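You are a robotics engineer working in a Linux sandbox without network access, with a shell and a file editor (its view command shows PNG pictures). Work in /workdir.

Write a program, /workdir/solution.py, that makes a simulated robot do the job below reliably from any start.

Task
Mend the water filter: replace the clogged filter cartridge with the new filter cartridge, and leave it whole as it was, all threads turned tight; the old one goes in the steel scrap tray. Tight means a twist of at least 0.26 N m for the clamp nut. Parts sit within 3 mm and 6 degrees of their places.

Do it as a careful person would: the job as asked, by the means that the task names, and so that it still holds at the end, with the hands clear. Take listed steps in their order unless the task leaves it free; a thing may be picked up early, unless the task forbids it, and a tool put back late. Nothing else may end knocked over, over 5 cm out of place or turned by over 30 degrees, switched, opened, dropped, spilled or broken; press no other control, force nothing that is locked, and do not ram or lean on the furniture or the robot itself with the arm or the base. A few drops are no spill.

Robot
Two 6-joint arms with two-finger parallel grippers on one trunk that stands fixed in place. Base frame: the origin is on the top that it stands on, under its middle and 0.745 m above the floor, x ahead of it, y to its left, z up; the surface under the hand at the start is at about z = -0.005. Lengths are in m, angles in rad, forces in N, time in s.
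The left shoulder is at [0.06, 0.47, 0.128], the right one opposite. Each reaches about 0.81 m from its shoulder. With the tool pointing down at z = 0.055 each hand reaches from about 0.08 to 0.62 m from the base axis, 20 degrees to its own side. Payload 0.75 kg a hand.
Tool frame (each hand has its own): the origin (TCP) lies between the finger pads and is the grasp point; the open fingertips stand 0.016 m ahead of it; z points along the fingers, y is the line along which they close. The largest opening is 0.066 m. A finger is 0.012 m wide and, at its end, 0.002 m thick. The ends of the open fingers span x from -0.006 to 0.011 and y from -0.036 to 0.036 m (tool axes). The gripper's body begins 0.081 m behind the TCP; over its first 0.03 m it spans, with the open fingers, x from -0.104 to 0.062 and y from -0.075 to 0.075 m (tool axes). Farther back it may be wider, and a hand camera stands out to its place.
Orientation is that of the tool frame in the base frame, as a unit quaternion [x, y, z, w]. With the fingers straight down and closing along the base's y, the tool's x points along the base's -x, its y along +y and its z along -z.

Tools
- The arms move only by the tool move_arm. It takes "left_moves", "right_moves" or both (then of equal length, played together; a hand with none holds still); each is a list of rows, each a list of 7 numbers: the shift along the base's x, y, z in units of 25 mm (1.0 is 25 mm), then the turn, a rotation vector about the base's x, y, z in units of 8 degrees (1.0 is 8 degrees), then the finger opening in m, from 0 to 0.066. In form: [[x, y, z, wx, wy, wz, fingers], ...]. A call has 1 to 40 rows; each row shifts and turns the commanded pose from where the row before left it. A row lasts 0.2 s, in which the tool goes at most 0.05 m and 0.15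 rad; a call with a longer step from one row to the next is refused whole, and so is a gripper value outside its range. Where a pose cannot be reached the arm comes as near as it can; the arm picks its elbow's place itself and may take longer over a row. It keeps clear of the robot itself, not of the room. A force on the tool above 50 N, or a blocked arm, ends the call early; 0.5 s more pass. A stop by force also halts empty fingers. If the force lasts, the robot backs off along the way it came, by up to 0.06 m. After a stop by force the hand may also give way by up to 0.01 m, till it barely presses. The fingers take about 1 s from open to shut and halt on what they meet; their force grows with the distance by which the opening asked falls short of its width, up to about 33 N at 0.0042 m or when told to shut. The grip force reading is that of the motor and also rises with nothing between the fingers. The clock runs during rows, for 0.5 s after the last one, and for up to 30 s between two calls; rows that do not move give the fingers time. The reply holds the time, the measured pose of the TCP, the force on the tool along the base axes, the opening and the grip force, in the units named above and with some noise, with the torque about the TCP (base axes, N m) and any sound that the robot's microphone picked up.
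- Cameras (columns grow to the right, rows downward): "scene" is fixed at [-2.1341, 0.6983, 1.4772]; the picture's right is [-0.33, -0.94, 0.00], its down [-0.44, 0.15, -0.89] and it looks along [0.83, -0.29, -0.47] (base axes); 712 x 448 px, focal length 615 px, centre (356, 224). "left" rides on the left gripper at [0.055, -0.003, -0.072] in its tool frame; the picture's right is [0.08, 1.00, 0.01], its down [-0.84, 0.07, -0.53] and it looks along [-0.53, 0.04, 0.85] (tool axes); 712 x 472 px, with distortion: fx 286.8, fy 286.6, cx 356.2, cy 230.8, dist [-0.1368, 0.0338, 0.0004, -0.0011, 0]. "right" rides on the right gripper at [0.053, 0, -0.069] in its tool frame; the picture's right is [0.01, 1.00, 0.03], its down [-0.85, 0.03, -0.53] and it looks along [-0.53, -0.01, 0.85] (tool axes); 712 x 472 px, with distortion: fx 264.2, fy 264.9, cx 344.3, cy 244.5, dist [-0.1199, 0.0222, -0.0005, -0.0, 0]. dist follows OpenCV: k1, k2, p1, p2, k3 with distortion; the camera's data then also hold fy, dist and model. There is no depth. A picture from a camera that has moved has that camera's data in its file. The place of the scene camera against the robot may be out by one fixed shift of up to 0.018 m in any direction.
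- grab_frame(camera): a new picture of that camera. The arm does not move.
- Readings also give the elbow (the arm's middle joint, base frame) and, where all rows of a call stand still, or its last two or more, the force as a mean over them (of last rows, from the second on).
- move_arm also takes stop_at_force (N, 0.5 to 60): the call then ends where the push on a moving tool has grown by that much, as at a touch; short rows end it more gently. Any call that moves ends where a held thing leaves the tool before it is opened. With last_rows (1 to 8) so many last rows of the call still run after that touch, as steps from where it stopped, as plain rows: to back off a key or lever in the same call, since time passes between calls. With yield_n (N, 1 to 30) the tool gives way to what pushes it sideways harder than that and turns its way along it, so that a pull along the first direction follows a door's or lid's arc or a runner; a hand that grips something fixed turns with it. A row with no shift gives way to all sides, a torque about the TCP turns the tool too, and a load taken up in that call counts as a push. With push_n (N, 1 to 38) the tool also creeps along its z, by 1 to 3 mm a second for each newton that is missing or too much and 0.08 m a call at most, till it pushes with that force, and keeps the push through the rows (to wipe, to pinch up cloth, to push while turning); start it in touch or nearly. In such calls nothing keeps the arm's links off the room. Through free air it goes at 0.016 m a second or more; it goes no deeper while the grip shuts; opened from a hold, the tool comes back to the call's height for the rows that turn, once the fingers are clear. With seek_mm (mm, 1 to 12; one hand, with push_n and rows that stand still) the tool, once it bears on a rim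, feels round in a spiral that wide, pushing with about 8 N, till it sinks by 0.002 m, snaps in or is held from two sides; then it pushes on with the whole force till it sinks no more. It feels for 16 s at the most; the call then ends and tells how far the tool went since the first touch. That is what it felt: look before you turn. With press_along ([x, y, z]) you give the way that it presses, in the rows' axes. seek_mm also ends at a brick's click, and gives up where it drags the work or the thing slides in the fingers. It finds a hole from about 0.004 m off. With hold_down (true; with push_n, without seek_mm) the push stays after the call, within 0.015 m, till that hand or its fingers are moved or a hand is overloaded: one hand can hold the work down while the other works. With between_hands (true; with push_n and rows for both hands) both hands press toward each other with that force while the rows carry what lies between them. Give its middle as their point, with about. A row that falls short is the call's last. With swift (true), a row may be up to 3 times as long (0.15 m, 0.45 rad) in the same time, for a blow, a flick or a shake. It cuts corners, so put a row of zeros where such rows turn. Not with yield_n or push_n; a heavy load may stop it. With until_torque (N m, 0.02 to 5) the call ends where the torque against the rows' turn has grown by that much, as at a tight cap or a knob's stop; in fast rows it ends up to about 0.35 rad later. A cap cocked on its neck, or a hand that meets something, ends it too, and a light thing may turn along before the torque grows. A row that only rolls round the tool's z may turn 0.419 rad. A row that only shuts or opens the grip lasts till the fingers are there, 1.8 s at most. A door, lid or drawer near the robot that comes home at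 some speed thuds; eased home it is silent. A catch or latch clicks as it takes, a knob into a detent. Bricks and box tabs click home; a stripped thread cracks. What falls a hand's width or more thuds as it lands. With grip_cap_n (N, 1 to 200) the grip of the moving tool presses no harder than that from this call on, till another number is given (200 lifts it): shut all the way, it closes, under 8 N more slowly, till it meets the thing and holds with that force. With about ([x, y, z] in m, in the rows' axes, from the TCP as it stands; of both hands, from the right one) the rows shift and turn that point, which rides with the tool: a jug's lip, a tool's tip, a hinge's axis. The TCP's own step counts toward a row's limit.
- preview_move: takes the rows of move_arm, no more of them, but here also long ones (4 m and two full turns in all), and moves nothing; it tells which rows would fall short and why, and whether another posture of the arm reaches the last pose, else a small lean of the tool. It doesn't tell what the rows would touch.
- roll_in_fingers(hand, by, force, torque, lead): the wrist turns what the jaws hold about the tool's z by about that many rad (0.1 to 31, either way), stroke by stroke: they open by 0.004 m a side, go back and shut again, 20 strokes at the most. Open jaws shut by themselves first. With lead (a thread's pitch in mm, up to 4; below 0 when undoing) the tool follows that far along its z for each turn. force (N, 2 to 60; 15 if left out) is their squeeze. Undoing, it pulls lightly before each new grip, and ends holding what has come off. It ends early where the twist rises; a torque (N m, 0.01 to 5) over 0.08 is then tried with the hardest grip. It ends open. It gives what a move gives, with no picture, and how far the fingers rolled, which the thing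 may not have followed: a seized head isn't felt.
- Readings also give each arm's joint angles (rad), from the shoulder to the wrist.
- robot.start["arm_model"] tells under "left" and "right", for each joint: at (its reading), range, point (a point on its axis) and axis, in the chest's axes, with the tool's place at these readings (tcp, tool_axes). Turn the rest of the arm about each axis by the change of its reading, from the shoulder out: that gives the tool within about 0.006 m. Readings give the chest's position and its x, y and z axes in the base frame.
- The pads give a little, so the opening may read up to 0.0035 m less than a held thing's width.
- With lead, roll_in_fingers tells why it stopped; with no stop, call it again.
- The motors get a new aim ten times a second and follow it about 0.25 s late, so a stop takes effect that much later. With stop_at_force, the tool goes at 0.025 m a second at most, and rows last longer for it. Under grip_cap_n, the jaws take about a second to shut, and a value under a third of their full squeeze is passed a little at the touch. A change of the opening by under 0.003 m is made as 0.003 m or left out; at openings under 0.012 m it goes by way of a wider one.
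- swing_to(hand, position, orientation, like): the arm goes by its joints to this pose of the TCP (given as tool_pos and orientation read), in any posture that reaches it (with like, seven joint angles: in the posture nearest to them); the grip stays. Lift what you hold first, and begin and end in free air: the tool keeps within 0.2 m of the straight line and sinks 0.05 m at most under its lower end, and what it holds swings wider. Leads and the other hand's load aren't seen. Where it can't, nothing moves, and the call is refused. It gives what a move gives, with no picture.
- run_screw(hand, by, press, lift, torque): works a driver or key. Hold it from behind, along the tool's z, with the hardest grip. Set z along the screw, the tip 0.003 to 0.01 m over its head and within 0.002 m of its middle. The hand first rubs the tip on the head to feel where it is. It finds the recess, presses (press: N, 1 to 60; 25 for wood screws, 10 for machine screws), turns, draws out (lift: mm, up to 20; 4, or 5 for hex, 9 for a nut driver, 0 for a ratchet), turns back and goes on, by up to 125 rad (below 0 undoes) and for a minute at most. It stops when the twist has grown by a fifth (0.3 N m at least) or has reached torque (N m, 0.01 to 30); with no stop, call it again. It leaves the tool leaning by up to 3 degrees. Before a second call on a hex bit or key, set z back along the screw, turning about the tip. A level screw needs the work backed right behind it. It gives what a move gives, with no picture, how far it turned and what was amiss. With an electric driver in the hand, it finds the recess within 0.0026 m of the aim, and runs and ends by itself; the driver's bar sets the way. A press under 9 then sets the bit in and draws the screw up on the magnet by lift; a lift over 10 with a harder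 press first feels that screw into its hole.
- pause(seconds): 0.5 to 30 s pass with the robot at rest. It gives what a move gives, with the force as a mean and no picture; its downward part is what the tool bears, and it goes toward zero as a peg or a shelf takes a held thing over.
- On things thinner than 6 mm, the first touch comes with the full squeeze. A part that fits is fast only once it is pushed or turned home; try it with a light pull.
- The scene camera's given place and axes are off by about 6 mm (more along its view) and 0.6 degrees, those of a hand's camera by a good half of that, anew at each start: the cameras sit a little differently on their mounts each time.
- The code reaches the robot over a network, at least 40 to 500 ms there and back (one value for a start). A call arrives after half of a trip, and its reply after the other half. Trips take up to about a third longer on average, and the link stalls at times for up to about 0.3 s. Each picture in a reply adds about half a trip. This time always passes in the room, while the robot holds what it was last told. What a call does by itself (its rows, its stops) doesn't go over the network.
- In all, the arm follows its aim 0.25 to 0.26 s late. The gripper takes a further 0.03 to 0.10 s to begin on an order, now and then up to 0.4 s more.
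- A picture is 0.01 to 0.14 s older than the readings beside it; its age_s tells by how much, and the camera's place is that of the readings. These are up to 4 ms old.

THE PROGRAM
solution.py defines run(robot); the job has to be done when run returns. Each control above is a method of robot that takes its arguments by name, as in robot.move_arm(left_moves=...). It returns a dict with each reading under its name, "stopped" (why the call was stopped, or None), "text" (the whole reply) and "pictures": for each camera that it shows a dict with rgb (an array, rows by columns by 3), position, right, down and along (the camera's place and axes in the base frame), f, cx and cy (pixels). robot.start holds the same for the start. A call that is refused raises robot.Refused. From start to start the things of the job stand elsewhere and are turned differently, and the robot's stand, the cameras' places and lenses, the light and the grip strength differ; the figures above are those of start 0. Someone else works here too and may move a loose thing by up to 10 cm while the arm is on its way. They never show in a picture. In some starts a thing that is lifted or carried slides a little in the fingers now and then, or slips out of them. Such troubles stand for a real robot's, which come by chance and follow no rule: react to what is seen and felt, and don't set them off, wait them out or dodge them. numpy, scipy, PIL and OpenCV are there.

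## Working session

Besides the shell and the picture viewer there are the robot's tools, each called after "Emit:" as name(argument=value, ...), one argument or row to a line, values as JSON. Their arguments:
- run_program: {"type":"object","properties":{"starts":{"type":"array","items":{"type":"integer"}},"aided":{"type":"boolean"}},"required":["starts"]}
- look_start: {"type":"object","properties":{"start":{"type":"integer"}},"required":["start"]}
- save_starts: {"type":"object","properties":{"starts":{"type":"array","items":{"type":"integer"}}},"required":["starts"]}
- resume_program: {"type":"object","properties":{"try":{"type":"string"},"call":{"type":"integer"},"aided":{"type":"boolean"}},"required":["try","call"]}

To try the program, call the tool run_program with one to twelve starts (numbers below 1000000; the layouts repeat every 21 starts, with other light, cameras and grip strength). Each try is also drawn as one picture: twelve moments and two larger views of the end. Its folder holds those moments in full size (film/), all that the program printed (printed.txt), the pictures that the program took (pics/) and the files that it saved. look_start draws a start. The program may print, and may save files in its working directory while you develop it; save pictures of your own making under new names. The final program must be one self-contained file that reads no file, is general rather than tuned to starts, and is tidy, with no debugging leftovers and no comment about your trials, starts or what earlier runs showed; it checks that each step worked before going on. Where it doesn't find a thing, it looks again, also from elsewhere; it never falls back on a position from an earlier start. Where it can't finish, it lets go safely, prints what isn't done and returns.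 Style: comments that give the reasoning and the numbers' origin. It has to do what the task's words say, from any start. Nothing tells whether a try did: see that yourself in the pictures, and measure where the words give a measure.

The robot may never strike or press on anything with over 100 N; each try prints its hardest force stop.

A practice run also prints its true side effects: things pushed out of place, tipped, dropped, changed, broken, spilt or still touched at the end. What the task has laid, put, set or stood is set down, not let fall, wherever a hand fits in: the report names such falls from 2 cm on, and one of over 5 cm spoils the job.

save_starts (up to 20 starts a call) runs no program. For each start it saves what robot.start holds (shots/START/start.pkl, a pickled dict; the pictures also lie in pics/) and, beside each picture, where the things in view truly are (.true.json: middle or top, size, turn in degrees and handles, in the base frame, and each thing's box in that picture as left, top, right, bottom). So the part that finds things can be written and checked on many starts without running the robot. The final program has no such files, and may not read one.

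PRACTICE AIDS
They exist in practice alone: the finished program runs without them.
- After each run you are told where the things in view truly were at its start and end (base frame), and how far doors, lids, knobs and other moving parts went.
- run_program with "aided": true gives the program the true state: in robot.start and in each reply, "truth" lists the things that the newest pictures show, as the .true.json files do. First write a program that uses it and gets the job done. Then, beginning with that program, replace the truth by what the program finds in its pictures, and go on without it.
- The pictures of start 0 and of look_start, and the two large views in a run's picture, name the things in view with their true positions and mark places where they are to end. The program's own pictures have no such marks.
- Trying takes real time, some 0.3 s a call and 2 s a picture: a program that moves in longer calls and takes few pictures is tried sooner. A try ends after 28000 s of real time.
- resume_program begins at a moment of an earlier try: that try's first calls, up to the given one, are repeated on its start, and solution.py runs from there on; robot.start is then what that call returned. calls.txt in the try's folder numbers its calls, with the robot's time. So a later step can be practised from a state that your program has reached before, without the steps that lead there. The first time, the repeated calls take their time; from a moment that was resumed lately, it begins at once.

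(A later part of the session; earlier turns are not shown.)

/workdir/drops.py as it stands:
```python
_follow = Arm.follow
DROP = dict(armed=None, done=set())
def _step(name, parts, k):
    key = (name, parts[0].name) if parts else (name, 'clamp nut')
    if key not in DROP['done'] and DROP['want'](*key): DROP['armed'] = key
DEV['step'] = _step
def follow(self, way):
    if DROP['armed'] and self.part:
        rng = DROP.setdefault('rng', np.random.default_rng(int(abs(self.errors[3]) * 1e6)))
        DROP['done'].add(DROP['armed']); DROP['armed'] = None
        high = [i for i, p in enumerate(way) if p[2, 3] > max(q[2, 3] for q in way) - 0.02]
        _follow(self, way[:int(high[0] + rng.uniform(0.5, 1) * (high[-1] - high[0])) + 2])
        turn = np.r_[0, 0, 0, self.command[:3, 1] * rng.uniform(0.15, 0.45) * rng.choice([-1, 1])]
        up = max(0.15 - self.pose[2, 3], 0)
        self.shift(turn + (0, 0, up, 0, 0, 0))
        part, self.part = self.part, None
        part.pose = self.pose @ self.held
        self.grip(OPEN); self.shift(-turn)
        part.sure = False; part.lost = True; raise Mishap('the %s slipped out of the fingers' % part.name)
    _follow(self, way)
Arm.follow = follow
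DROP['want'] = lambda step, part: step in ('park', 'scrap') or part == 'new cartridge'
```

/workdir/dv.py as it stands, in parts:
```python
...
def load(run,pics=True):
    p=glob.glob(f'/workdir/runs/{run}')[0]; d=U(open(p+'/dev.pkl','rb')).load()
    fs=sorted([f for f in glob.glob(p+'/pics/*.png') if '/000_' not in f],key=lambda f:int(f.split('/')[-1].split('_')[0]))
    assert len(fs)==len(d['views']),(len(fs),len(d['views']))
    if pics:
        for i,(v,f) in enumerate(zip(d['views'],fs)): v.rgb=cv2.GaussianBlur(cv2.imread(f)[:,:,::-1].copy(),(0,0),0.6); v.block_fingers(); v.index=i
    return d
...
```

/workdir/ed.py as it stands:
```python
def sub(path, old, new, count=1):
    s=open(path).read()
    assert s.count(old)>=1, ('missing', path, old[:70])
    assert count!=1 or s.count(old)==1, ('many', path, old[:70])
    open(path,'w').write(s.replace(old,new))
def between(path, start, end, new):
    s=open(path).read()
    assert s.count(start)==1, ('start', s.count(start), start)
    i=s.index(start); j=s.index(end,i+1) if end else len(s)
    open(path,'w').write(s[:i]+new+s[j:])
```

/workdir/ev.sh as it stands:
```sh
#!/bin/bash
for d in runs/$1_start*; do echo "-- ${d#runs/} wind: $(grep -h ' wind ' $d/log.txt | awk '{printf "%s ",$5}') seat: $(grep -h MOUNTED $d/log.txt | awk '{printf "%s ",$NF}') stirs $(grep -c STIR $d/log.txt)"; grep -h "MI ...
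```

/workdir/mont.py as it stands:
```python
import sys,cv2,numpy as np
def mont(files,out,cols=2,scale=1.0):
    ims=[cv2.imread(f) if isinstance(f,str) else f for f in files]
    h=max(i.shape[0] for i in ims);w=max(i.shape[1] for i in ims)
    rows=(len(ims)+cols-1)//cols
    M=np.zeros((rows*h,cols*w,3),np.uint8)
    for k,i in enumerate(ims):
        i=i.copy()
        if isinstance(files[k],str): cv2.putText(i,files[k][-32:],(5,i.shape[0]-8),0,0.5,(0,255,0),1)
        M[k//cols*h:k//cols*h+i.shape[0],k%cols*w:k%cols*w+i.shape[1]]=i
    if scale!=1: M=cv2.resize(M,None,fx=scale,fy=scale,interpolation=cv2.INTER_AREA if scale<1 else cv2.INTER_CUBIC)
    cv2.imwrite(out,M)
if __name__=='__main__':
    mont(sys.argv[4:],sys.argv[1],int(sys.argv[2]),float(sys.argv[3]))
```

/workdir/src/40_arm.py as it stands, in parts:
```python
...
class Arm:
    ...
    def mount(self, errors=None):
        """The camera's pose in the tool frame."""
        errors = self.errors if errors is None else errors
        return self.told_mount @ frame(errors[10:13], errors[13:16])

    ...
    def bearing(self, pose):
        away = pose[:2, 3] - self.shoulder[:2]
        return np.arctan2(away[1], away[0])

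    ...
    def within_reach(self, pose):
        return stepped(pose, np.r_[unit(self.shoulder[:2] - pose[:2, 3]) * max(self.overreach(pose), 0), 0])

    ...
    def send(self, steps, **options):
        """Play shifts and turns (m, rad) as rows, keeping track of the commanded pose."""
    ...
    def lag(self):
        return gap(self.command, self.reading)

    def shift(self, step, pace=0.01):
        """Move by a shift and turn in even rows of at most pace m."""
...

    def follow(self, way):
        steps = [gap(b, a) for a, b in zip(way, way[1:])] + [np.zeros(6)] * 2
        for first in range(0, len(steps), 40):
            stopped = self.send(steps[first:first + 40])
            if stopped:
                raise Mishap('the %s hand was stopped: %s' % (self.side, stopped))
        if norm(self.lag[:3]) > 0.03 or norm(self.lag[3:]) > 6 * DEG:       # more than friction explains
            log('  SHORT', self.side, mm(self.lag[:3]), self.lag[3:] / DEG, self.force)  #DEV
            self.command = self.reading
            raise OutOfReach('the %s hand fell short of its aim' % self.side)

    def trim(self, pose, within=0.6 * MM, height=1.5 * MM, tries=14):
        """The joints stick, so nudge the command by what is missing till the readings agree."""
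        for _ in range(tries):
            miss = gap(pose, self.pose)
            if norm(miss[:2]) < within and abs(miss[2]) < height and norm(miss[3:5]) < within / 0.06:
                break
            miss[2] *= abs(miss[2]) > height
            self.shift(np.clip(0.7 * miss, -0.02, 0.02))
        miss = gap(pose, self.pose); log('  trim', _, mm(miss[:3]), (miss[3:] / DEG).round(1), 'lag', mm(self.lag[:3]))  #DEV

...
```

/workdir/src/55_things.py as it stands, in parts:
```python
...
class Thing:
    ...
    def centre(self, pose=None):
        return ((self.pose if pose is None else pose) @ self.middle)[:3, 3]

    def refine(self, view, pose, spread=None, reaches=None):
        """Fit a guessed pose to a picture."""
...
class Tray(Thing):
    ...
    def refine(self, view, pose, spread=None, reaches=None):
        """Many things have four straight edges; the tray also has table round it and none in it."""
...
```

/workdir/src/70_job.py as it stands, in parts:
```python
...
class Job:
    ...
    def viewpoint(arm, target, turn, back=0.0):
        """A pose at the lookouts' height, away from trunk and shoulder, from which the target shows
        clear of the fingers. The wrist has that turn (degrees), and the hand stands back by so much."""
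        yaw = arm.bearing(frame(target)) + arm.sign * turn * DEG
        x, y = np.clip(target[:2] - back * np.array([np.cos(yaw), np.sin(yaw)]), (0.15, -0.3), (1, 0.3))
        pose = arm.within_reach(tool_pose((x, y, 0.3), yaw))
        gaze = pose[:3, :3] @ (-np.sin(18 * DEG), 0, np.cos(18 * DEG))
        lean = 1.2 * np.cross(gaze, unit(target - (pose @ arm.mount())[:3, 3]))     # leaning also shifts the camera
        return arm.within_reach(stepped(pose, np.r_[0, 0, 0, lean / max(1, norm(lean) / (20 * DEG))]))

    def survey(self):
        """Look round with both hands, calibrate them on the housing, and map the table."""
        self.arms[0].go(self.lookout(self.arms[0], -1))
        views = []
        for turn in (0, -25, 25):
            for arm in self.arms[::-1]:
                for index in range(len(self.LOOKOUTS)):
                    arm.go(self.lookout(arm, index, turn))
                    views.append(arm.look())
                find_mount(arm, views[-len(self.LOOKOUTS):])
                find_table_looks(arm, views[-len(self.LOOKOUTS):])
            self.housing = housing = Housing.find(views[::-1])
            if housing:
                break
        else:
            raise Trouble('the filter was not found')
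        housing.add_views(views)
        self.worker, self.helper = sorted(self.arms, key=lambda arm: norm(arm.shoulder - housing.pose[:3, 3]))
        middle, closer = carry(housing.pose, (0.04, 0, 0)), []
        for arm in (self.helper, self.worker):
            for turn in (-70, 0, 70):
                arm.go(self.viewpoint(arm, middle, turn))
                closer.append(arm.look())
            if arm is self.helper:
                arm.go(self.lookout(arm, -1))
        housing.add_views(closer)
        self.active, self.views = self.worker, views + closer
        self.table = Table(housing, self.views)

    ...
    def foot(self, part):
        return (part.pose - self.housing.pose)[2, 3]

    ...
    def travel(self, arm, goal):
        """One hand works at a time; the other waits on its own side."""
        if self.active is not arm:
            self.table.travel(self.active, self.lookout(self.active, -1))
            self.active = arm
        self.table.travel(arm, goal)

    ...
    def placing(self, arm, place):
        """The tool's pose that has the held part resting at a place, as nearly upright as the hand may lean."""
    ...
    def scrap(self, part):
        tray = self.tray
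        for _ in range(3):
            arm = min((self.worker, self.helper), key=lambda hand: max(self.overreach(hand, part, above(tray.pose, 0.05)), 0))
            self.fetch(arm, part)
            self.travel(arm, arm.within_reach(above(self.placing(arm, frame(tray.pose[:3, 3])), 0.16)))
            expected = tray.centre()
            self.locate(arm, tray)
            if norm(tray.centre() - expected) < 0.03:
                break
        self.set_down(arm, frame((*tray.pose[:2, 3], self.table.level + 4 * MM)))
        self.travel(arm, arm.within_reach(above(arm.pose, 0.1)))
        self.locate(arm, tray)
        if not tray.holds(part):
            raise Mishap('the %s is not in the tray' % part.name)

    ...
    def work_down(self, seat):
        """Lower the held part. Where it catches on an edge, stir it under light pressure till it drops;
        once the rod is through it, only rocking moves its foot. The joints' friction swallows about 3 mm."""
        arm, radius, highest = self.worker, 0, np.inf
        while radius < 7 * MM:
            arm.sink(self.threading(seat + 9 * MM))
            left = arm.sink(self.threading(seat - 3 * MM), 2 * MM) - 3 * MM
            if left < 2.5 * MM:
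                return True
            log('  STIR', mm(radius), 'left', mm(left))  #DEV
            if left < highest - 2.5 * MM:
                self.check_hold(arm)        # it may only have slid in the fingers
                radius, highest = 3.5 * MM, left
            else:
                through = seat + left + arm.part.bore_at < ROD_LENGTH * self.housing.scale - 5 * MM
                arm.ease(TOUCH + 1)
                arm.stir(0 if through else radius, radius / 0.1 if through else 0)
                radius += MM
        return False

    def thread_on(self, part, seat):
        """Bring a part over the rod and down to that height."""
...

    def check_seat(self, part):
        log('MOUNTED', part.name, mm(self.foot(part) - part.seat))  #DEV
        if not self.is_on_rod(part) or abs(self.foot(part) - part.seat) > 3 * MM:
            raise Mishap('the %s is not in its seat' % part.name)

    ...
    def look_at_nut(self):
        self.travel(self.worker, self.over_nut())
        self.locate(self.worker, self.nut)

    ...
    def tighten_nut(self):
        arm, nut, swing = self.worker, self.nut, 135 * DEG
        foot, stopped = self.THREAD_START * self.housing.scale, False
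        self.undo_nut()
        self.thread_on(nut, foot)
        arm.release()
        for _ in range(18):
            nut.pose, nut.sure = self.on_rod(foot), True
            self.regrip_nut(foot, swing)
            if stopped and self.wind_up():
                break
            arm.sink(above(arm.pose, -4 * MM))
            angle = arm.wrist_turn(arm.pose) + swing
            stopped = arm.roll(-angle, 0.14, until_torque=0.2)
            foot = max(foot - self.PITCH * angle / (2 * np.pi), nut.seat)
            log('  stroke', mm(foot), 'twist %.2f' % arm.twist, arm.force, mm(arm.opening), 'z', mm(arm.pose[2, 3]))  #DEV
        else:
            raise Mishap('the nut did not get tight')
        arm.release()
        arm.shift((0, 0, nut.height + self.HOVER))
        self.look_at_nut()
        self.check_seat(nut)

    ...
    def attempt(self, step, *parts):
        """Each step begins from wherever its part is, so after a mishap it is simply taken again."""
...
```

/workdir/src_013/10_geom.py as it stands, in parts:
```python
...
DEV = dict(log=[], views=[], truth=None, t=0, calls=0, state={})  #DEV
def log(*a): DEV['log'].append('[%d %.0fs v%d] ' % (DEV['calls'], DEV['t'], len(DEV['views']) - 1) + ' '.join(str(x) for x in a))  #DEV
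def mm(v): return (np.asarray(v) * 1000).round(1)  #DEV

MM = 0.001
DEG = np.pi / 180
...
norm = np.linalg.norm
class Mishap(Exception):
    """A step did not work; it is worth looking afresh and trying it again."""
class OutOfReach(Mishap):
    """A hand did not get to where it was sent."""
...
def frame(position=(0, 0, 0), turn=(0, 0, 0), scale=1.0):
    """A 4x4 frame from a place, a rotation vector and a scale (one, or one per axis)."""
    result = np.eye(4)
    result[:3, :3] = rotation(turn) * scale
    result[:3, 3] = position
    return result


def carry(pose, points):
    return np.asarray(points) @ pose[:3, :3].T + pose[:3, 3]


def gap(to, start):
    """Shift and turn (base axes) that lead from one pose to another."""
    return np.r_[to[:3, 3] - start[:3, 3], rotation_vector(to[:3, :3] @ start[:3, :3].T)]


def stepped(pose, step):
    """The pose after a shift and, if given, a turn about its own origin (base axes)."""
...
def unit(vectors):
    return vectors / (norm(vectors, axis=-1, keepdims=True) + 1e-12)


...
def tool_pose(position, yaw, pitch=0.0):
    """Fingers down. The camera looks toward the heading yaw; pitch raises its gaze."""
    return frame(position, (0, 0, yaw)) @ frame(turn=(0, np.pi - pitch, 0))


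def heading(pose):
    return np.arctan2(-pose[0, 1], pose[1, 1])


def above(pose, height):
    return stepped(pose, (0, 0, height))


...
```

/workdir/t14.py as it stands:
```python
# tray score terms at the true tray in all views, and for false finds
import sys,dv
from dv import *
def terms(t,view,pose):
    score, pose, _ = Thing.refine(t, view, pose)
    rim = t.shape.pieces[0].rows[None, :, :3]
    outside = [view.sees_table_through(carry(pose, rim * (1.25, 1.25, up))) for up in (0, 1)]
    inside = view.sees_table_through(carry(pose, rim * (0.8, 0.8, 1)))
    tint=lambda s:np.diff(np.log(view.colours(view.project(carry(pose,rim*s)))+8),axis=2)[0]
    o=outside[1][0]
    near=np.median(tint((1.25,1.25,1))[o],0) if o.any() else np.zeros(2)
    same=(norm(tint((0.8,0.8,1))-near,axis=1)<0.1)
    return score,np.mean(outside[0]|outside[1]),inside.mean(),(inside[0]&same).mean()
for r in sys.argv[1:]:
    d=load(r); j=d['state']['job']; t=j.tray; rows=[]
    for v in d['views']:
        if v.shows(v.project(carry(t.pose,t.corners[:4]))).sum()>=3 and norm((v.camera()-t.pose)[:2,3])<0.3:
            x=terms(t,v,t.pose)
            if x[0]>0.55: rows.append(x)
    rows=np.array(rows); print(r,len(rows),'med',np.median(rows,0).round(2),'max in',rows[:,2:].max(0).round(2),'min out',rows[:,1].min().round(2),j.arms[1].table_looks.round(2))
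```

```bash
cd /workdir && python3 - <<'E'
from ed import *
J='src/70_job.py'
sub(J,"""        self.thread_on(nut, foot)
""","""        self.thread_on(nut, foot + MM)      # it rests up to a turn higher, as the threads happen to meet
""")
E
./build.sh
```

```text
(no output)
```

Emit:
run_program(
  starts=[21,23,25,26,27,30,31,40,43,49,50,53],
  aided=true,
)

```text
start 21: the program ran to its end; ended at 1027 s after 590 calls; force stops 0; side effects: none; picture: runs/015_start21/film.png
truly, at the start (base frame, m): filter cartridge middle [0.059, -0.102, 0.024], turned 166.0 degrees; baffle disc middle [0.19, 0.074, 0.108], turned -83.0 degrees; filter bowl middle [0.19, 0.074, 0.083], turned -83.0 degrees; sealing collar middle [0.19, 0.074, 0.13], turned -83.0 degrees; clamp nut middle [0.19, 0.074, 0.148], turned -101.0 degrees; clogged filter cartridge middle [0.19, 0.074, 0.071], turned -83.0 degrees; steel scrap tray top [0.331, -0.188, -0.001], turned 95.0 degrees; steel scrap tray middle [0.331, -0.188, 0.011], turned 95.0 degrees
truly, at the end (base frame, m): filter cartridge middle [0.19, 0.074, 0.071], turned -164.0 degrees; baffle disc middle [0.189, 0.074, 0.108], turned -67.0 degrees; filter bowl middle [0.19, 0.074, 0.083], turned -83.0 degrees; sealing collar middle [0.19, 0.073, 0.13], turned -99.0 degrees; clamp nut middle [0.19, 0.074, 0.147], turned 93.0 degrees; clogged filter cartridge middle [0.33, -0.189, 0.028], turned -82.0 degrees; steel scrap tray top [0.331, -0.188, -0.001], turned 95.0 degrees; steel scrap tray middle [0.331, -0.188, 0.011], turned 95.0 degrees

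start 23: the program ran to its end; ended at 1116 s after 645 calls; force stops 0; side effects: none; picture: runs/015_start23/film.png
truly, at the start (base frame, m): filter cartridge middle [0.163, -0.042, 0.024], turned -36.0 degrees; baffle disc middle [0.15, 0.182, 0.104], turned -83.0 degrees; filter bowl middle [0.15, 0.182, 0.08], turned -83.0 degrees; sealing collar middle [0.15, 0.182, 0.124], turned -83.0 degrees; clamp nut middle [0.15, 0.182, 0.143], turned -113.0 degrees; clogged filter cartridge middle [0.15, 0.182, 0.069], turned -83.0 degrees; steel scrap tray top [0.276, -0.313, 0.001], turned -68.0 degrees; leaflet middle [0.468, -0.423, 0.122], turned -86.0 degrees; steel scrap tray middle [0.276, -0.313, 0.011], turned -68.0 degrees; lotion bottle middle [0.298, -0.111, 0.087], turned -3.0 degrees
truly, at the end (base frame, m): filter cartridge middle [0.15, 0.182, 0.069], turned -81.0 degrees; baffle disc middle [0.15, 0.182, 0.104], turned -83.0 degrees; filter bowl middle [0.149, 0.183, 0.08], turned 153.0 degrees; sealing collar middle [0.149, 0.182, 0.124], turned -83.0 degrees; clamp nut middle [0.15, 0.182, 0.141], turned 27.0 degrees; clogged filter cartridge middle [0.279, -0.312, 0.028], turned 36.0 degrees; steel scrap tray top [0.276, -0.313, 0.001], turned -68.0 degrees; lotion bottle middle [0.298, -0.111, 0.087], turned -3.0 degrees; steel scrap tray middle [0.276, -0.313, 0.011], turned -68.0 degrees; leaflet middle [0.468, -0.423, 0.122], turned -86.0 degrees

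start 25: the program ran to its end; ended at 1172 s after 589 calls; force stops 0; side effects: none; picture: runs/015_start25/film.png
truly, at the start (base frame, m): filter cartridge middle [0.061, -0.086, 0.027], turned 165.0 degrees; baffle disc middle [0.105, 0.233, 0.112], turned -88.0 degrees; filter bowl middle [0.105, 0.233, 0.087], turned -88.0 degrees; sealing collar middle [0.105, 0.233, 0.134], turned -88.0 degrees; clamp nut middle [0.105, 0.233, 0.151], turned -88.0 degrees; clogged filter cartridge middle [0.105, 0.233, 0.075], turned -88.0 degrees; leaflet middle [0.372, -0.361, 0.141], turned -85.0 degrees; steel scrap tray middle [0.137, -0.274, 0.014], turned -86.0 degrees
truly, at the end (base frame, m): filter cartridge middle [0.106, 0.233, 0.075], turned 150.0 degrees; baffle disc middle [0.106, 0.233, 0.112], turned -89.0 degrees; filter bowl middle [0.105, 0.232, 0.087], turned -89.0 degrees; sealing collar middle [0.105, 0.232, 0.134], turned -88.0 degrees; clamp nut middle [0.105, 0.233, 0.151], turned 173.0 degrees; clogged filter cartridge middle [0.135, -0.28, 0.031], turned 16.0 degrees; steel scrap tray top [0.137, -0.273, 0.003], turned -86.0 degrees; leaflet middle [0.372, -0.361, 0.141], turned -85.0 degrees; steel scrap tray middle [0.137, -0.273, 0.014], turned -86.0 degrees

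start 26: the program ran to its end; ended at 1014 s after 606 calls; force stops 0; side effects: none; picture: runs/015_start26/film.png
truly, at the start (base frame, m): filter cartridge middle [0.321, -0.048, 0.024], turned -39.0 degrees; baffle disc middle [0.171, 0.075, 0.102], turned -88.0 degrees; filter bowl middle [0.171, 0.075, 0.078], turned -88.0 degrees; sealing collar middle [0.171, 0.075, 0.121], turned -88.0 degrees; clamp nut middle [0.171, 0.075, 0.137], turned -88.0 degrees; clogged filter cartridge middle [0.171, 0.075, 0.068], turned -88.0 degrees; steel scrap tray top [0.114, -0.178, 0.002], turned -56.0 degrees; steel scrap tray middle [0.114, -0.178, 0.014], turned -56.0 degrees
truly, at the end (base frame, m): filter cartridge middle [0.172, 0.076, 0.068], turned -116.0 degrees; baffle disc middle [0.171, 0.076, 0.102], turned -96.0 degrees; filter bowl middle [0.172, 0.076, 0.078], turned -88.0 degrees; sealing collar middle [0.171, 0.076, 0.121], turned -95.0 degrees; clamp nut middle [0.171, 0.075, 0.137], turned 164.0 degrees; clogged filter cartridge middle [0.113, -0.182, 0.028], turned -13.0 degrees; steel scrap tray top [0.114, -0.178, 0.002], turned -56.0 degrees; steel scrap tray middle [0.114, -0.178, 0.014], turned -56.0 degrees; leaflet middle [0.511, -0.475, 0.135], turned -81.0 degrees

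start 27: the program ran to its end; ended at 873 s after 556 calls; force stops 0; side effects: none; picture: runs/015_start27/film.png
truly, at the start (base frame, m): filter cartridge middle [0.103, 0.088, 0.018], turned -17.0 degrees; baffle disc middle [0.209, 0.106, 0.098], turned -92.0 degrees; filter bowl middle [0.209, 0.106, 0.074], turned -92.0 degrees; sealing collar middle [0.209, 0.106, 0.118], turned -92.0 degrees; clamp nut middle [0.209, 0.106, 0.134], turned -92.0 degrees; clogged filter cartridge middle [0.209, 0.106, 0.063], turned -92.0 degrees; steel scrap tray top [0.229, -0.2, -0.005], turned -131.0 degrees; steel scrap tray middle [0.229, -0.2, 0.005], turned -131.0 degrees
truly, at the end (base frame, m): filter cartridge middle [0.209, 0.106, 0.063], turned -92.0 degrees; baffle disc middle [0.209, 0.106, 0.098], turned -83.0 degrees; filter bowl middle [0.209, 0.106, 0.074], turned -91.0 degrees; sealing collar middle [0.209, 0.107, 0.118], turned -82.0 degrees; clamp nut middle [0.209, 0.106, 0.134], turned 57.0 degrees; clogged filter cartridge middle [0.23, -0.198, 0.022], turned -166.0 degrees; steel scrap tray top [0.229, -0.2, -0.005], turned -131.0 degrees; steel scrap tray middle [0.229, -0.2, 0.005], turned -131.0 degrees; leaflet middle [0.492, -0.425, 0.126], turned -97.0 degrees

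start 30: the program ran to its end; ended at 912 s after 586 calls; force stops 0; side effects: none; picture: runs/015_start30/film.png
truly, at the start (base frame, m): filter cartridge middle [0.234, -0.2, 0.017], turned -97.0 degrees; baffle disc middle [0.261, 0.074, 0.093], turned -87.0 degrees; filter bowl middle [0.261, 0.074, 0.07], turned -87.0 degrees; sealing collar middle [0.261, 0.074, 0.112], turned -87.0 degrees; clamp nut middle [0.261, 0.074, 0.129], turned 62.0 degrees; clogged filter cartridge middle [0.261, 0.074, 0.06], turned -87.0 degrees; steel scrap tray top [0.216, -0.419, -0.004], turned -68.0 degrees; steel scrap tray middle [0.216, -0.419, 0.006], turned -68.0 degrees; leaflet middle [0.578, -0.372, 0.115], turned -96.0 degrees; polish remover pump middle [0.184, 0.224, 0.066], turned -144.0 degrees
truly, at the end (base frame, m): filter cartridge middle [0.261, 0.074, 0.06], turned -98.0 degrees; baffle disc middle [0.261, 0.074, 0.093], turned -87.0 degrees; filter bowl middle [0.261, 0.074, 0.07], turned -87.0 degrees; sealing collar middle [0.261, 0.074, 0.112], turned -88.0 degrees; clamp nut middle [0.261, 0.074, 0.127], turned 57.0 degrees; clogged filter cartridge middle [0.214, -0.418, 0.021], turned -104.0 degrees; steel scrap tray top [0.215, -0.419, -0.004], turned -68.0 degrees; polish remover pump middle [0.184, 0.224, 0.066], turned -144.0 degrees; steel scrap tray middle [0.215, -0.419, 0.006], turned -68.0 degrees

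start 31: the program ran to its end; ended at 979 s after 571 calls; force stops 0; side effects: none; picture: runs/015_start31/film.png
truly, at the start (base frame, m): baffle disc middle [0.261, 0.079, 0.102], turned -91.0 degrees; filter bowl middle [0.261, 0.079, 0.078], turned -91.0 degrees; sealing collar middle [0.261, 0.079, 0.122], turned -91.0 degrees; clamp nut middle [0.261, 0.079, 0.139], turned 87.0 degrees; clogged filter cartridge middle [0.261, 0.079, 0.067], turned -91.0 degrees; steel scrap tray top [0.213, -0.402, -0.001], turned -80.0 degrees; steel scrap tray middle [0.213, -0.402, 0.01], turned -80.0 degrees
truly, at the end (base frame, m): filter cartridge middle [0.261, 0.079, 0.067], turned -163.0 degrees; baffle disc middle [0.262, 0.079, 0.102], turned -91.0 degrees; filter bowl middle [0.261, 0.078, 0.078], turned -92.0 degrees; sealing collar middle [0.261, 0.078, 0.122], turned -91.0 degrees; clamp nut middle [0.261, 0.079, 0.138], turned 174.0 degrees; clogged filter cartridge middle [0.208, -0.404, 0.026], turned 134.0 degrees; steel scrap tray top [0.213, -0.402, -0.001], turned -80.0 degrees; steel scrap tray middle [0.213, -0.402, 0.01], turned -80.0 degrees

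start 40: the program ran to its end; ended at 1253 s after 635 calls; force stops 0; side effects: none; picture: runs/015_start40/film.png
truly, at the start (base frame, m): filter cartridge middle [0.332, -0.105, 0.021], turned 56.0 degrees; baffle disc middle [0.201, 0.137, 0.109], turned -89.0 degrees; filter bowl middle [0.201, 0.137, 0.083], turned -89.0 degrees; sealing collar middle [0.201, 0.137, 0.131], turned -89.0 degrees; clamp nut middle [0.201, 0.137, 0.149], turned -89.0 degrees; clogged filter cartridge middle [0.201, 0.137, 0.071], turned -89.0 degrees; steel scrap tray top [0.064, -0.257, -0.004], turned -86.0 degrees; polish remover pump middle [0.265, -0.629, 0.066], turned 39.0 degrees; leaflet middle [0.576, -0.393, 0.13], turned -90.0 degrees
truly, at the end (base frame, m): filter cartridge middle [0.201, 0.137, 0.071], turned -34.0 degrees; baffle disc middle [0.201, 0.137, 0.109], turned -78.0 degrees; filter bowl middle [0.201, 0.137, 0.083], turned -91.0 degrees; sealing collar middle [0.201, 0.137, 0.131], turned -88.0 degrees; clamp nut middle [0.201, 0.137, 0.149], turned -142.0 degrees; clogged filter cartridge middle [0.069, -0.26, 0.025], turned 1.0 degrees; steel scrap tray top [0.064, -0.256, -0.004], turned -86.0 degrees; steel scrap tray middle [0.064, -0.256, 0.007], turned -86.0 degrees; polish remover pump middle [0.265, -0.629, 0.066], turned 39.0 degrees

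start 43: the program ran to its end; ended at 1127 s after 601 calls; force stops 0; side effects: none; picture: runs/015_start43/film.png
truly, at the start (base frame, m): filter cartridge middle [0.31, 0.006, 0.025], turned -33.0 degrees; baffle disc middle [0.155, 0.098, 0.102], turned -84.0 degrees; filter bowl middle [0.155, 0.098, 0.079], turned -84.0 degrees; clamp nut middle [0.155, 0.098, 0.137], turned -84.0 degrees; clogged filter cartridge middle [0.155, 0.098, 0.069], turned -84.0 degrees; steel scrap tray top [0.175, -0.184, 0.004], turned 138.0 degrees; steel scrap tray middle [0.175, -0.184, 0.015], turned 138.0 degrees; leaflet middle [0.433, -0.393, 0.124], turned -75.0 degrees
truly, at the end (base frame, m): filter cartridge middle [0.155, 0.098, 0.069], turned -33.0 degrees; baffle disc middle [0.155, 0.099, 0.102], turned -81.0 degrees; filter bowl middle [0.155, 0.099, 0.079], turned -83.0 degrees; sealing collar middle [0.155, 0.098, 0.122], turned -68.0 degrees; clamp nut middle [0.155, 0.098, 0.137], turned -1.0 degrees; clogged filter cartridge middle [0.174, -0.185, 0.03], turned -69.0 degrees; steel scrap tray top [0.175, -0.184, 0.004], turned 138.0 degrees; leaflet middle [0.433, -0.393, 0.124], turned -75.0 degrees; steel scrap tray middle [0.175, -0.184, 0.015], turned 138.0 degrees

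start 49: the program ran to its end; ended at 3041 s after 1600 calls; force stops 0; side effects: none; picture: runs/015_start49/film.png
truly, at the start (base frame, m): filter cartridge middle [0.182, -0.17, 0.025], turned 83.0 degrees; baffle disc middle [0.208, 0.102, 0.111], turned -96.0 degrees; filter bowl middle [0.208, 0.102, 0.085], turned -96.0 degrees; clamp nut middle [0.208, 0.102, 0.152], turned 49.0 degrees; clogged filter cartridge middle [0.208, 0.102, 0.074], turned -96.0 degrees; steel scrap tray top [0.216, -0.341, -0.001], turned -110.0 degrees; steel scrap tray middle [0.216, -0.341, 0.009], turned -110.0 degrees; leaflet middle [0.4, -0.498, 0.133], turned -95.0 degrees
truly, at the end (base frame, m): filter cartridge middle [0.208, 0.102, 0.074], turned 82.0 degrees; baffle disc middle [0.207, 0.102, 0.111], turned -98.0 degrees; filter bowl middle [0.206, 0.102, 0.085], turned -98.0 degrees; sealing collar middle [0.208, 0.101, 0.133], turned -111.0 degrees; clamp nut middle [0.208, 0.102, 0.151], turned -112.0 degrees; clogged filter cartridge middle [0.217, -0.343, 0.028], turned 8.0 degrees; steel scrap tray middle [0.216, -0.341, 0.009], turned -110.0 degrees; leaflet middle [0.4, -0.498, 0.133], turned -95.0 degrees

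start 50: the program ran to its end; ended at 970 s after 564 calls; force stops 0; side effects: none; picture: runs/015_start50/film.png
truly, at the start (base frame, m): filter cartridge middle [0.182, -0.064, 0.025], turned 60.0 degrees; baffle disc middle [0.122, 0.112, 0.103], turned -83.0 degrees; filter bowl middle [0.122, 0.112, 0.079], turned -83.0 degrees; sealing collar middle [0.122, 0.112, 0.122], turned -83.0 degrees; clamp nut middle [0.122, 0.112, 0.139], turned 26.0 degrees; clogged filter cartridge middle [0.122, 0.112, 0.069], turned -83.0 degrees; steel scrap tray top [0.054, -0.173, 0.002], turned -72.0 degrees; polish remover pump middle [0.244, -0.214, 0.073], turned 139.0 degrees; steel scrap tray middle [0.054, -0.173, 0.014], turned -72.0 degrees; leaflet middle [0.442, -0.362, 0.136], turned -103.0 degrees
truly, at the end (base frame, m): filter cartridge middle [0.123, 0.112, 0.069], turned 45.0 degrees; baffle disc middle [0.122, 0.112, 0.103], turned -80.0 degrees; filter bowl middle [0.122, 0.112, 0.079], turned -78.0 degrees; sealing collar middle [0.122, 0.112, 0.122], turned -83.0 degrees; clamp nut middle [0.122, 0.112, 0.138], turned -154.0 degrees; clogged filter cartridge middle [0.054, -0.174, 0.029], turned 12.0 degrees; steel scrap tray top [0.054, -0.173, 0.002], turned -72.0 degrees; polish remover pump middle [0.244, -0.214, 0.073], turned 139.0 degrees; leaflet middle [0.442, -0.362, 0.136], turned -103.0 degrees; steel scrap tray middle [0.054, -0.173, 0.014], turned -72.0 degrees

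start 53: the program ran to its end; ended at 878 s after 571 calls; force stops 0; side effects: none; picture: runs/015_start53/film.png
truly, at the start (base frame, m): filter cartridge middle [0.122, 0.027, 0.022], turned 82.0 degrees; baffle disc middle [0.23, 0.121, 0.104], turned -97.0 degrees; filter bowl middle [0.23, 0.121, 0.079], turned -97.0 degrees; sealing collar middle [0.23, 0.121, 0.124], turned -97.0 degrees; clamp nut middle [0.23, 0.121, 0.14], turned -97.0 degrees; clogged filter cartridge middle [0.23, 0.121, 0.068], turned -97.0 degrees; steel scrap tray top [0.123, -0.153, -0.001], turned 99.0 degrees; leaflet middle [0.399, -0.475, 0.125], turned -105.0 degrees
truly, at the end (base frame, m): filter cartridge middle [0.23, 0.122, 0.068], turned 96.0 degrees; baffle disc middle [0.23, 0.121, 0.104], turned -99.0 degrees; filter bowl middle [0.23, 0.121, 0.079], turned -101.0 degrees; sealing collar middle [0.229, 0.121, 0.124], turned -110.0 degrees; clamp nut middle [0.23, 0.121, 0.14], turned -73.0 degrees; clogged filter cartridge middle [0.13, -0.155, 0.027], turned -103.0 degrees; steel scrap tray top [0.123, -0.153, -0.001], turned 99.0 degrees; leaflet middle [0.399, -0.475, 0.125], turned -105.0 degrees; steel scrap tray middle [0.123, -0.153, 0.011], turned 99.0 degrees
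```

```bash
cd /workdir; ./ev.sh 015 120 22
```

```text
-- 015_start21 wind: 0.52 0.64  seat: -0.1 -1.4 0.8 -0.4 -0.9  stirs 0
-- 015_start23 wind: 0.28 0.43 0.54 0.57 0.66  seat: -0.9 -0.1 -1.0 -1.4 -0.5  stirs 2
[349 v56] MISHAP the filter bowl slipped out of the fingers
[357 v59] SEARCH filter bowl 1 14 1.46 [264.8 76.2 28. ] 89 filter bowl [0.266, 0.074, 0.024] tilt 90 yaw 65.0
[383 v63] PASS filter bowl 91 0.92 [-2.2 -2.5 1.8] [ 0. -0. -0.] [1.047 0.147 1.138 0.358 1.175 2.552] [ 0.86 -0.063 1.3
[530 v78] SEARCH clamp nut 1 14 2.2 [276.2 273.7 8.6] 1 clamp nut [0.282, 0.274, 0.007] tilt 0 yaw 25.0
-- 015_start25 wind: 0.41 0.49 0.60  seat: 0.4 -1.0 1.6 -0.1 0.4  stirs 2
[385 v62] SEARCH filter bowl 1 14 2.47 [258.6 356.7 35.7] 3 filter bowl [0.25, 0.357, 0.039] tilt 0 yaw -44.0
-- 015_start26 wind: 0.40 0.46 0.55 0.58  seat: 0.5 -0.3 1.1 -0.0 1.1  stirs 0
-- 015_start27 wind: 0.46 0.59  seat: 2.6 -0.5 -0.2 1.2 -0.0  stirs 0
-- 015_start30 wind: 0.38 0.45 0.49 0.45 0.45 0.53 0.31 0.31 0.21 0.13 0.31 0.45 0.60  seat: 1.1 -0.3 0.9 0.6 -0.1  stirs 3
-- 015_start31 wind: 0.33 0.39 0.47 0.53 0.62  seat: -0.7 0.2 -0.4 -0.3 -0.8  stirs 0
[268 v50] SEARCH new cartridge 1 14 1.96 [148.8 -29.8 26.4] 8 filter cartridge [0.149, -0.024, 0.022] tilt 0 yaw -118.0 
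-- 015_start40 wind: 0.37 0.63  seat: 2.5 -0.3 1.4 -0.1 1.5  stirs 0
-- 015_start43 wind: 0.42 0.48 0.54 0.55 0.42 0.39 0.02 0.04 0.09 0.26 0.32 0.50 0.55 0.62  seat: 2.0 1.1 1.3 0.9 0.2  stirs 2
-- 015_start49 wind: 0.49 0.69 0.45 0.38 0.26 0.10 0.08 0.26 0.46 0.58 0.37 0.30 0.00 0.12 0.17 0.34 0.52 0.60 0.45 0.49 0.43 0.13 0.21 0.15 0.35 0.61 0.44 0.37 0.08 0.06 0.10 0.24 0.38 0.52 0.67 0.48 0.39 0.29 0.17 -0.05 0.09 0.33 0.63  seat: 0.9 -0.8 -1.2 -0.4 -0.5  stirs 8
[613 v70] SHORT left [-0.6 1.5 3.1] [-2.6175 0.8841 -8.5107] [ 3. -5. 1.]
[613 v70] MISHAP the left hand fell short of its aim
[815 v74] SHORT left [-0. -0.1 1. ] [-3.1484 0.1717 -7.8163] [ 0.3 1.7 -0.5]
[815 v74] MISHAP the left hand fell short of its aim
[1013 v77] SHORT left [-0.8 0.6 -0.1] [-2.5614 0.2007 -7.0166] [-1.3 -0.2 -0.8]
[1013 v77] MISHAP the left hand fell short of its aim
[1216 v81] SHORT left [-0.7 -0.3 1. ] [-2.9193 0.1822 -7.8204] [-1.5 1.7 -0.8]
[1216 v81] MISHAP the left hand fell short of its aim
[1403 v84] SHORT left [0.7 0.1 1. ] [-2.5686 -0.0316 -8.0536] [-1.9 4. -2.8]
[1403 v84] MISHAP the left hand fell short of its aim
-- 015_start50 wind: 0.40 0.51 0.57 0.62  seat: 0.9 0.1 1.0 1.2 0.0  stirs 2
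-- 015_start53 wind: 0.43 0.53 0.62  seat: 1.3 1.5 1.3 -0.1 -0.0  stirs 2
[241 v43] NOTSEEN scrap tray -0.17 [ 125.3 -152.8 -3.5] moved [0. 0. 0.] tilt 0.0 UNSURE centre [ 125.3 -152.8 11.5] ste
[247 v46] SEARCH scrap tray 1 14 1.37 [ 129.6 -156.1 11.6] 0 steel scrap tray [0.123, -0.153, 0.011] tilt 0 yaw 99.0
```

```bash
cd /workdir && grep -B9 -A6 "^\[613 .*SHORT" runs/015_start49/log.txt | cut -c1-260; python3 - <<'E'
import dv,re,glob
from dv import *
d=load('015_start49',False)
for m in d['state']['moves']:
    if 600<=m[1]<=616: g=gap(m[2],m[3]); print(m[1],m[4].round(2),mm(g[:3]),(g[3:]/DEG).round(1),mm(m[6]),round(m[7],2))
for r in sorted(glob.glob('runs/01[45]*')):
    d=load(r[5:],False); M=d['state']['moves']
    print(r[5:],[round(norm(gap(m[2],m[3])[3:])/DEG,1) for m in M[-8:]],end='; ')
E
sed -n '608,616p' runs/015_start49/calls.txt | cut -c1-200
```

```text
[596 988s v70]   trim 2 [0.5 0.1 1.2] [ 0.1  0.  -0. ] lag [ 3.1 -4.4  7.1]
[600 994s v70]   sink 3 [ 0.   0.  -3.9] [0.2 0.  0. ] lag [ 2.7 -4.4  0.8] pressed 4.0 [ 0.8 -1.3  6.5]
[601 999s v70]   STOPPED left stopped in row 23 (left hand): the torque grew by the amount asked; the commanded pose is now the measured one [ 2.6 -3.6  1.6] [ 1.9 -0.9  1.6]
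[601 999s v70]   stroke 95.4 twist -0.51 [ 1.9 -0.9  1.6] 34.6 z 158.9
[607 1008s v70]   trim 4 [-0.2  0.8  1.4] [-0.   0.1 -0.3] lag [-1.4  1.4  3. ]
[609 1011s v70]   wind 0.49
[610 1012s v70]   wind 0.69
[611 1014s v70]    > move_arm None {'left hand out of reach, approached as far as the arm can': "row 1 (row 1: the arm can't take that pose from this posture; short by 0.0 m and 0.087 rad)"}
[612 1016s v70]   travel left [206.1 100.2 212.1] 0 cost 0.00 height 0.212
[613 1020s v70]   SHORT left [-0.6  1.5  3.1] [-2.6175  0.8841 -8.5107] [ 3. -5.  1.]
[613 1020s v70] MISHAP the left hand fell short of its aim
[613 1020s v70] ===== tighten_nut []
[615 1024s v70]   travel left [206.1 100.2 212.1] 0 cost 0.00 height 0.272
[617 1027s v71]   spot clamp nut 0.89 [206.  100.1 140.9] moved [-0.  -0.1 -0.7] tilt 0.0 [19. 19. 22.]
[626 1040s v71]   trim 7 [ 0.7 -0.3 -1. ] [0.1 0.1 0. ] lag [ 1.8 -1.5 -0.4]
[628 1046s v71]   stroke 95.6 twist -0.05 [-0.1 -0.5 -0.2] 34.3 z 161.9
600 [1.17 0.14 1.63 0.03 1.37 2.41] [ 2.7 -4.4  0.8] [-1.3  0.9  0.3] 34.6 -0.01
601 [ 1.14  0.14  1.64  0.08  1.36 -0.5 ] [ 2.6 -3.6  1.6] [  -5.9   -4.6 -103.9] 34.6 -0.51
602 [ 1.14  0.14  1.64  0.08  1.36 -0.44] [-0.1  0.2  0. ] [-0.2  0.  -3.4] 54.5 -0.02
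603 [1.15 0.15 1.61 0.07 1.41 2.39] [ 1.  -1.4 -1.8] [-2.3 -0.4 -3. ] 54.5 -0.02
604 [1.15 0.15 1.61 0.06 1.4  2.4 ] [-1.  -1.5 -1.3] [-2.4 -0.6 -3.5] 54.5 0.02
605 [1.16 0.15 1.62 0.05 1.39 2.4 ] [-0.9  0.9  0. ] [-2.3 -0.9 -3.3] 54.5 -0.01
606 [1.17 0.15 1.63 0.03 1.38 2.41] [-1.3  0.8  3. ] [-2.9 -0.7 -3.1] 54.5 0.01
607 [1.17 0.14 1.63 0.03 1.38 2.42] [-1.4  1.4  3. ] [-2.7 -0.7 -3.5] 54.5 0.03
608 [1.17 0.14 1.63 0.03 1.38 2.43] [-1.2  1.3  3. ] [-2.8 -0.6 -3.7] 36.5 -0.01
609 [1.17 0.14 1.63 0.03 1.38 2.42] [-1.3  1.3  3. ] [-2.7 -0.8 -7. ] 36.5 0.49
610 [1.17 0.14 1.63 0.03 1.38 2.38] [-1.3  1.3  3. ] [-2.8 -0.9 -8.2] 36.5 0.69
611 [1.17 0.14 1.63 0.04 1.38 2.38] [-1.3  1.4  3. ] [-2.7 -0.9 -8.1] 56.4 0.01
612 [1.17 0.13 1.49 0.04 1.54 2.38] [-0.3  0.4  8.2] [-3.7 -1.3 -7.9] 56.4 -0.01
613 [1.18 0.15 1.45 0.   1.58 1.42] [-0.6  1.5  3.1] [-2.6  0.9 -8.5] 56.4 0.0
614 [1.18 0.15 1.45 0.   1.58 1.42] [ 0.2 -0.4  0. ] [-0.1 -0.1  0.3] 66.0 0.03
615 [1.18 0.16 1.23 0.   1.79 1.42] [ 0.4 -0.7 -2.9] [0.3 0.1 0.5] 66.0 0.04
616 [1.17 0.13 1.47 0.04 1.56 1.25] [0.4 0.3 0.1] [-0.5 -0.5  0.2] 66.0 0.04
014_start1 [np.float64(7.2), np.float64(6.9), np.float64(3.5), np.float64(3.5), np.float64(3.6), np.float64(3.1), np.float64(3.2), np.float64(3.3)]; 014_start11 [np.float64(6.9), np.float64(7.3), np.float64(3.7), np.float64(4.0), np.float64(3.1), np.float64(3.0), np.float64(2.9), np.float64(2.8)]; 014_start12 [np.float64(4.6), np.float64(5.4), np.float64(2.3), np.float64(2.9), np.float64(2.1), np.float64(2.1), np.float64(1.9), np.float64(2.2)]; 014_start13 [np.float64(6.6), np.float64(7.2), np.float64(3.9), np.float64(4.2), np.float64(3.3), np.float64(3.3), np.float64(3.4), np.float64(3.2)]; 014_start14 [np.float64(6.0), np.float64(6.4), np.float64(3.0), np.float64(3.1), np.float64(2.7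), np.float64(2.7), np.float64(2.6), np.float64(2.1)]; 014_start15 [np.float64(6.4), np.float64(7.1), np.float64(3.0), np.float64(3.0), np.float64(3.2), np.float64(3.1), np.float64(3.2), np.float64(3.0)]; 014_start16 [np.float64(6.5), np.float64(7.0), np.float64(3.6), np.float64(3.8), np.float64(3.5), np.float64(3.3), np.float64(3.5), np.float64(3.1)]; 014_start17 [np.float64(7.0), np.float64(8.2), np.float64(4.4), np.float64(4.8), np.float64(3.8), np.float64(3.6), np.float64(3.8), np.float64(3.4)]; 014_start18 [np.float64(6.9), np.float64(7.9), np.float64(4.5), np.float64(4.5), np.float64(4.3), np.float64(4.1), np.float64(4.1), np.float64(3.9)]; 014_start3 [np.float64(6.8), np.float64(7.2), np.float64(3.6), np.float64(3.9), np.float64(2.8), np.float64(2.8), np.float64(3.1), np.float64(2.9)]; 014_start7 [np.float64(6.3), np.float64(7.0), np.float64(3.8), np.float64(4.2), np.float64(3.6), np.float64(3.6), np.float64(3.2), np.float64(3.1)]; 014_start8 [np.float64(6.2), np.float64(7.0), np.float64(3.6), np.float64(3.9), np.float64(3.0), np.float64(3.1), np.float64(2.7), np.float64(2.7)]; 015_start21 [np.float64(7.0), np.float64(7.5), np.float64(3.5), np.float64(3.4), np.float64(3.5), np.float64(3.2), np.float64(3.0), np.float64(3.3)]; 015_start23 [np.float64(7.0), np.float64(7.4), np.float64(2.8), np.float64(3.0), np.float64(3.2), np.float64(3.2), np.float64(3.4), np.float64(3.1)]; 015_start25 [np.float64(6.6), np.float64(6.8), np.float64(3.3), np.float64(3.3), np.float64(3.2), np.float64(3.0), np.float64(3.2), np.float64(2.8)]; 015_start26 [np.float64(6.7), np.float64(7.1), np.float64(4.0), np.float64(4.4), np.float64(3.5), np.float64(3.5), np.float64(3.0), np.float64(2.7)]; 015_start27 [np.float64(6.6), np.float64(7.5), np.float64(3.8), np.float64(4.3), np.float64(3.5), np.float64(3.8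), np.float64(3.7), np.float64(3.4)]; 015_start30 [np.float64(6.7), np.float64(7.8), np.float64(4.0), np.float64(4.1), np.float64(3.5), np.float64(3.4), np.float64(3.1), np.float64(3.1)]; 015_start31 [np.float64(4.8), np.float64(5.4), np.float64(2.8), np.float64(3.3), np.float64(2.5), np.float64(2.5), np.float64(2.1), np.float64(1.9)]; 015_start40 [np.float64(6.7), np.float64(7.8), np.float64(4.1), np.float64(4.3), np.float64(3.3), np.float64(3.0), np.float64(2.9), np.float64(2.9)]; 015_start43 [np.float64(6.0), np.float64(5.8), np.float64(2.3), np.float64(2.8), np.float64(2.5), np.float64(2.5), np.float64(2.4), np.float64(2.0)]; 015_start49 [np.float64(7.1), np.float64(8.9), np.float64(4.6), np.float64(4.8), np.float64(4.1), np.float64(4.1), np.float64(4.0), np.float64(4.1)]; 015_start50 [np.float64(7.1), np.float64(6.7), np.float64(3.4), np.float64(3.6), np.float64(2.5), np.float64(2.5), np.float64(2.5), np.float64(2.3)]; 015_start53 [np.float64(7.4), np.float64(8.0), np.float64(4.1), np.float64(4.3), np.float64(3.9), np.float64(3.8), np.float64(3.8), np.float64(3.2)]; 608 1010.0 s move_arm
609 1011.1 s move_arm
610 1012.2 s move_arm
611 1013.6 s move_arm
612 1015.7 s move_arm
613 1019.8 s move_arm
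614 1021.9 s move_arm
615 1024.2 s move_arm
616 1026.7 s move_arm
```

```bash
cd /workdir && python3 - <<'E'
from ed import *
J='src/70_job.py'
A='src/40_arm.py'
between(A,"    def follow(self, way):","    def trim(",'''    def follow(self, way):
        """A lag that friction does not explain may only mean that the robot has changed its
        commanded pose by itself, so the rest of the way is tried once more."""
        for _ in range(2):
            steps = [gap(b, a) for a, b in zip(way, way[1:])] + [np.zeros(6)] * 2
            for first in range(0, len(steps), 40):
                stopped = self.send(steps[first:first + 40])
                if stopped:
                    raise Mishap('the %s hand was stopped: %s' % (self.side, stopped))
            if norm(self.lag[:3]) < 0.03 and norm(self.lag[3:]) < 6 * DEG:
                return
            log('  SHORT', self.side, mm(self.lag[:3]), self.lag[3:] / DEG, self.force)  #DEV
            self.command = self.reading
            way = self.way([self.command, way[-1]], 0.01)
            if norm(self.force) > 15:           # something holds the hand back
                break
        raise OutOfReach('the %s hand fell short of its aim' % self.side)

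''')
sub(J,"""            if left < 2.5 * MM:
                return True""","""            if left < 3 * MM:
                return True""")
sub(J,"self.thread_on(nut, foot + MM)      # it rests up to a turn higher, as the threads happen to meet","self.thread_on(nut, foot + self.PITCH / 2)      # it rests higher or lower as the threads happen to meet")
sub(J,"""    def check_seat(self, part):
""",'''    def check_seat(self, part):
        """Touch has told that it went home; see that it stayed. A picture tells heights to about 2 mm."""
''')
sub(J,"abs(self.foot(part) - part.seat) > 3 * MM","abs(self.foot(part) - part.seat) > 4.5 * MM")
sub(J,"""        arm.shift((0, 0, nut.height + self.HOVER))
        self.look_at_nut()""","""        arm.shift((0, 0, nut.height + self.HOVER))
        self.attempt(self.look_at_nut)""")
E
./build.sh; python3 mv.py 3 0.7 015_start53:43 015_start53:45 015_start53:49 ; python3 - <<'E'
import sys; sys.argv=sys.argv[:1]
from t14 import *
d=load('015_start53'); j=d['state']['job']
for i in (43,44,45,46,49): print(i,np.round(terms(j.tray,d['views'][i],j.tray.pose),2), j.tray.refine(d['views'][i],j.tray.pose).score)
print([a.table_looks for a in j.arms])
E
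```

```text
43 [0.   0.41 0.   0.  ] -0.19687500000000002
44 [0.79 0.72 0.   0.  ] 0.7542467948717948
45 [0.   0.55 0.   0.  ] -0.12656250000000002
46 [0.97 0.42 0.   0.  ] 0.7796875
49 [0.95 0.62 0.   0.  ] 0.8648809523809523
[array([0.4888, 0.0831, 4.8002], dtype=float32), array([0.3384, 0.1179, 4.7064], dtype=float32)]
```

View /workdir/v/a.png

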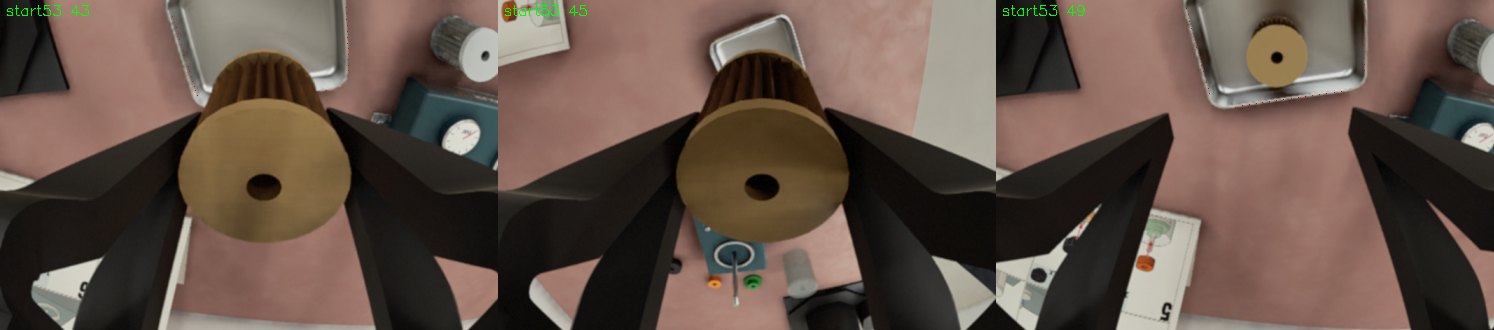

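```bash
cd /workdir && python3 - <<'E'
from ed import *
J='src/70_job.py'
between(J,"""        yaw = arm.bearing(frame(target)) + arm.sign * turn * DEG""","    def survey(self):",'''        over, choices = tool_pose((*target[:2], 0.3), arm.bearing(frame(target)) + arm.sign * turn * DEG), []
        for aside in (-0.4, 0.4) if arm.part else (0,):     # a held part hides what is straight ahead
            x, y = np.clip(carry(over, (back, -0.3 * aside, 0))[:2], (0.15, -0.3), (1, 0.3))
            pose = arm.within_reach(tool_pose((x, y, 0.3), heading(over)))
            gaze = unit(pose[:3, :3] @ (-np.tan(18 * DEG), aside, 1))
            lean = 1.2 * np.cross(gaze, unit(target - (pose @ arm.mount())[:3, 3]))     # leaning also shifts the camera
            choices.append((lean, pose))
        lean, pose = min(choices, key=lambda choice: norm(choice[0]))
        return arm.within_reach(stepped(pose, np.r_[0, 0, 0, lean / max(1, norm(lean) / (20 * DEG))]))

''')
sub(J,"""            self.travel(arm, arm.within_reach(above(self.placing(arm, frame(tray.pose[:3, 3])), 0.16)))
            expected = tray.centre()
""","""            expected = tray.centre()
            self.travel(arm, self.viewpoint(arm, expected, 70, 0.06))
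""")
sub(J,"""        self.travel(arm, arm.within_reach(above(arm.pose, 0.1)))
""","""        self.travel(arm, self.viewpoint(arm, tray.centre(), 70, 0.06))
""")
E
grep -n "def follow" -A16 src/40_arm.py | head -20; ./build.sh src/70_job.py drops.py
```

```text
171:    def follow(self, way):
172-        """A lag that friction does not explain may only mean that the robot has changed its
173-        commanded pose by itself, so the rest of the way is tried once more."""
174-        for _ in range(2):
175-            steps = [gap(b, a) for a, b in zip(way, way[1:])] + [np.zeros(6)] * 2
176-            for first in range(0, len(steps), 40):
177-                stopped = self.send(steps[first:first + 40])
178-                if stopped:
179-                    raise Mishap('the %s hand was stopped: %s' % (self.side, stopped))
180-            if norm(self.lag[:3]) < 0.03 and norm(self.lag[3:]) < 6 * DEG:
181-                return
182-            log('  SHORT', self.side, mm(self.lag[:3]), self.lag[3:] / DEG, self.force)  #DEV
183-            self.command = self.reading
184-            way = self.way([self.command, way[-1]], 0.01)
185-            if norm(self.force) > 15:           # something holds the hand back
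186-                break
187-        raise OutOfReach('the %s hand fell short of its aim' % self.side)
```

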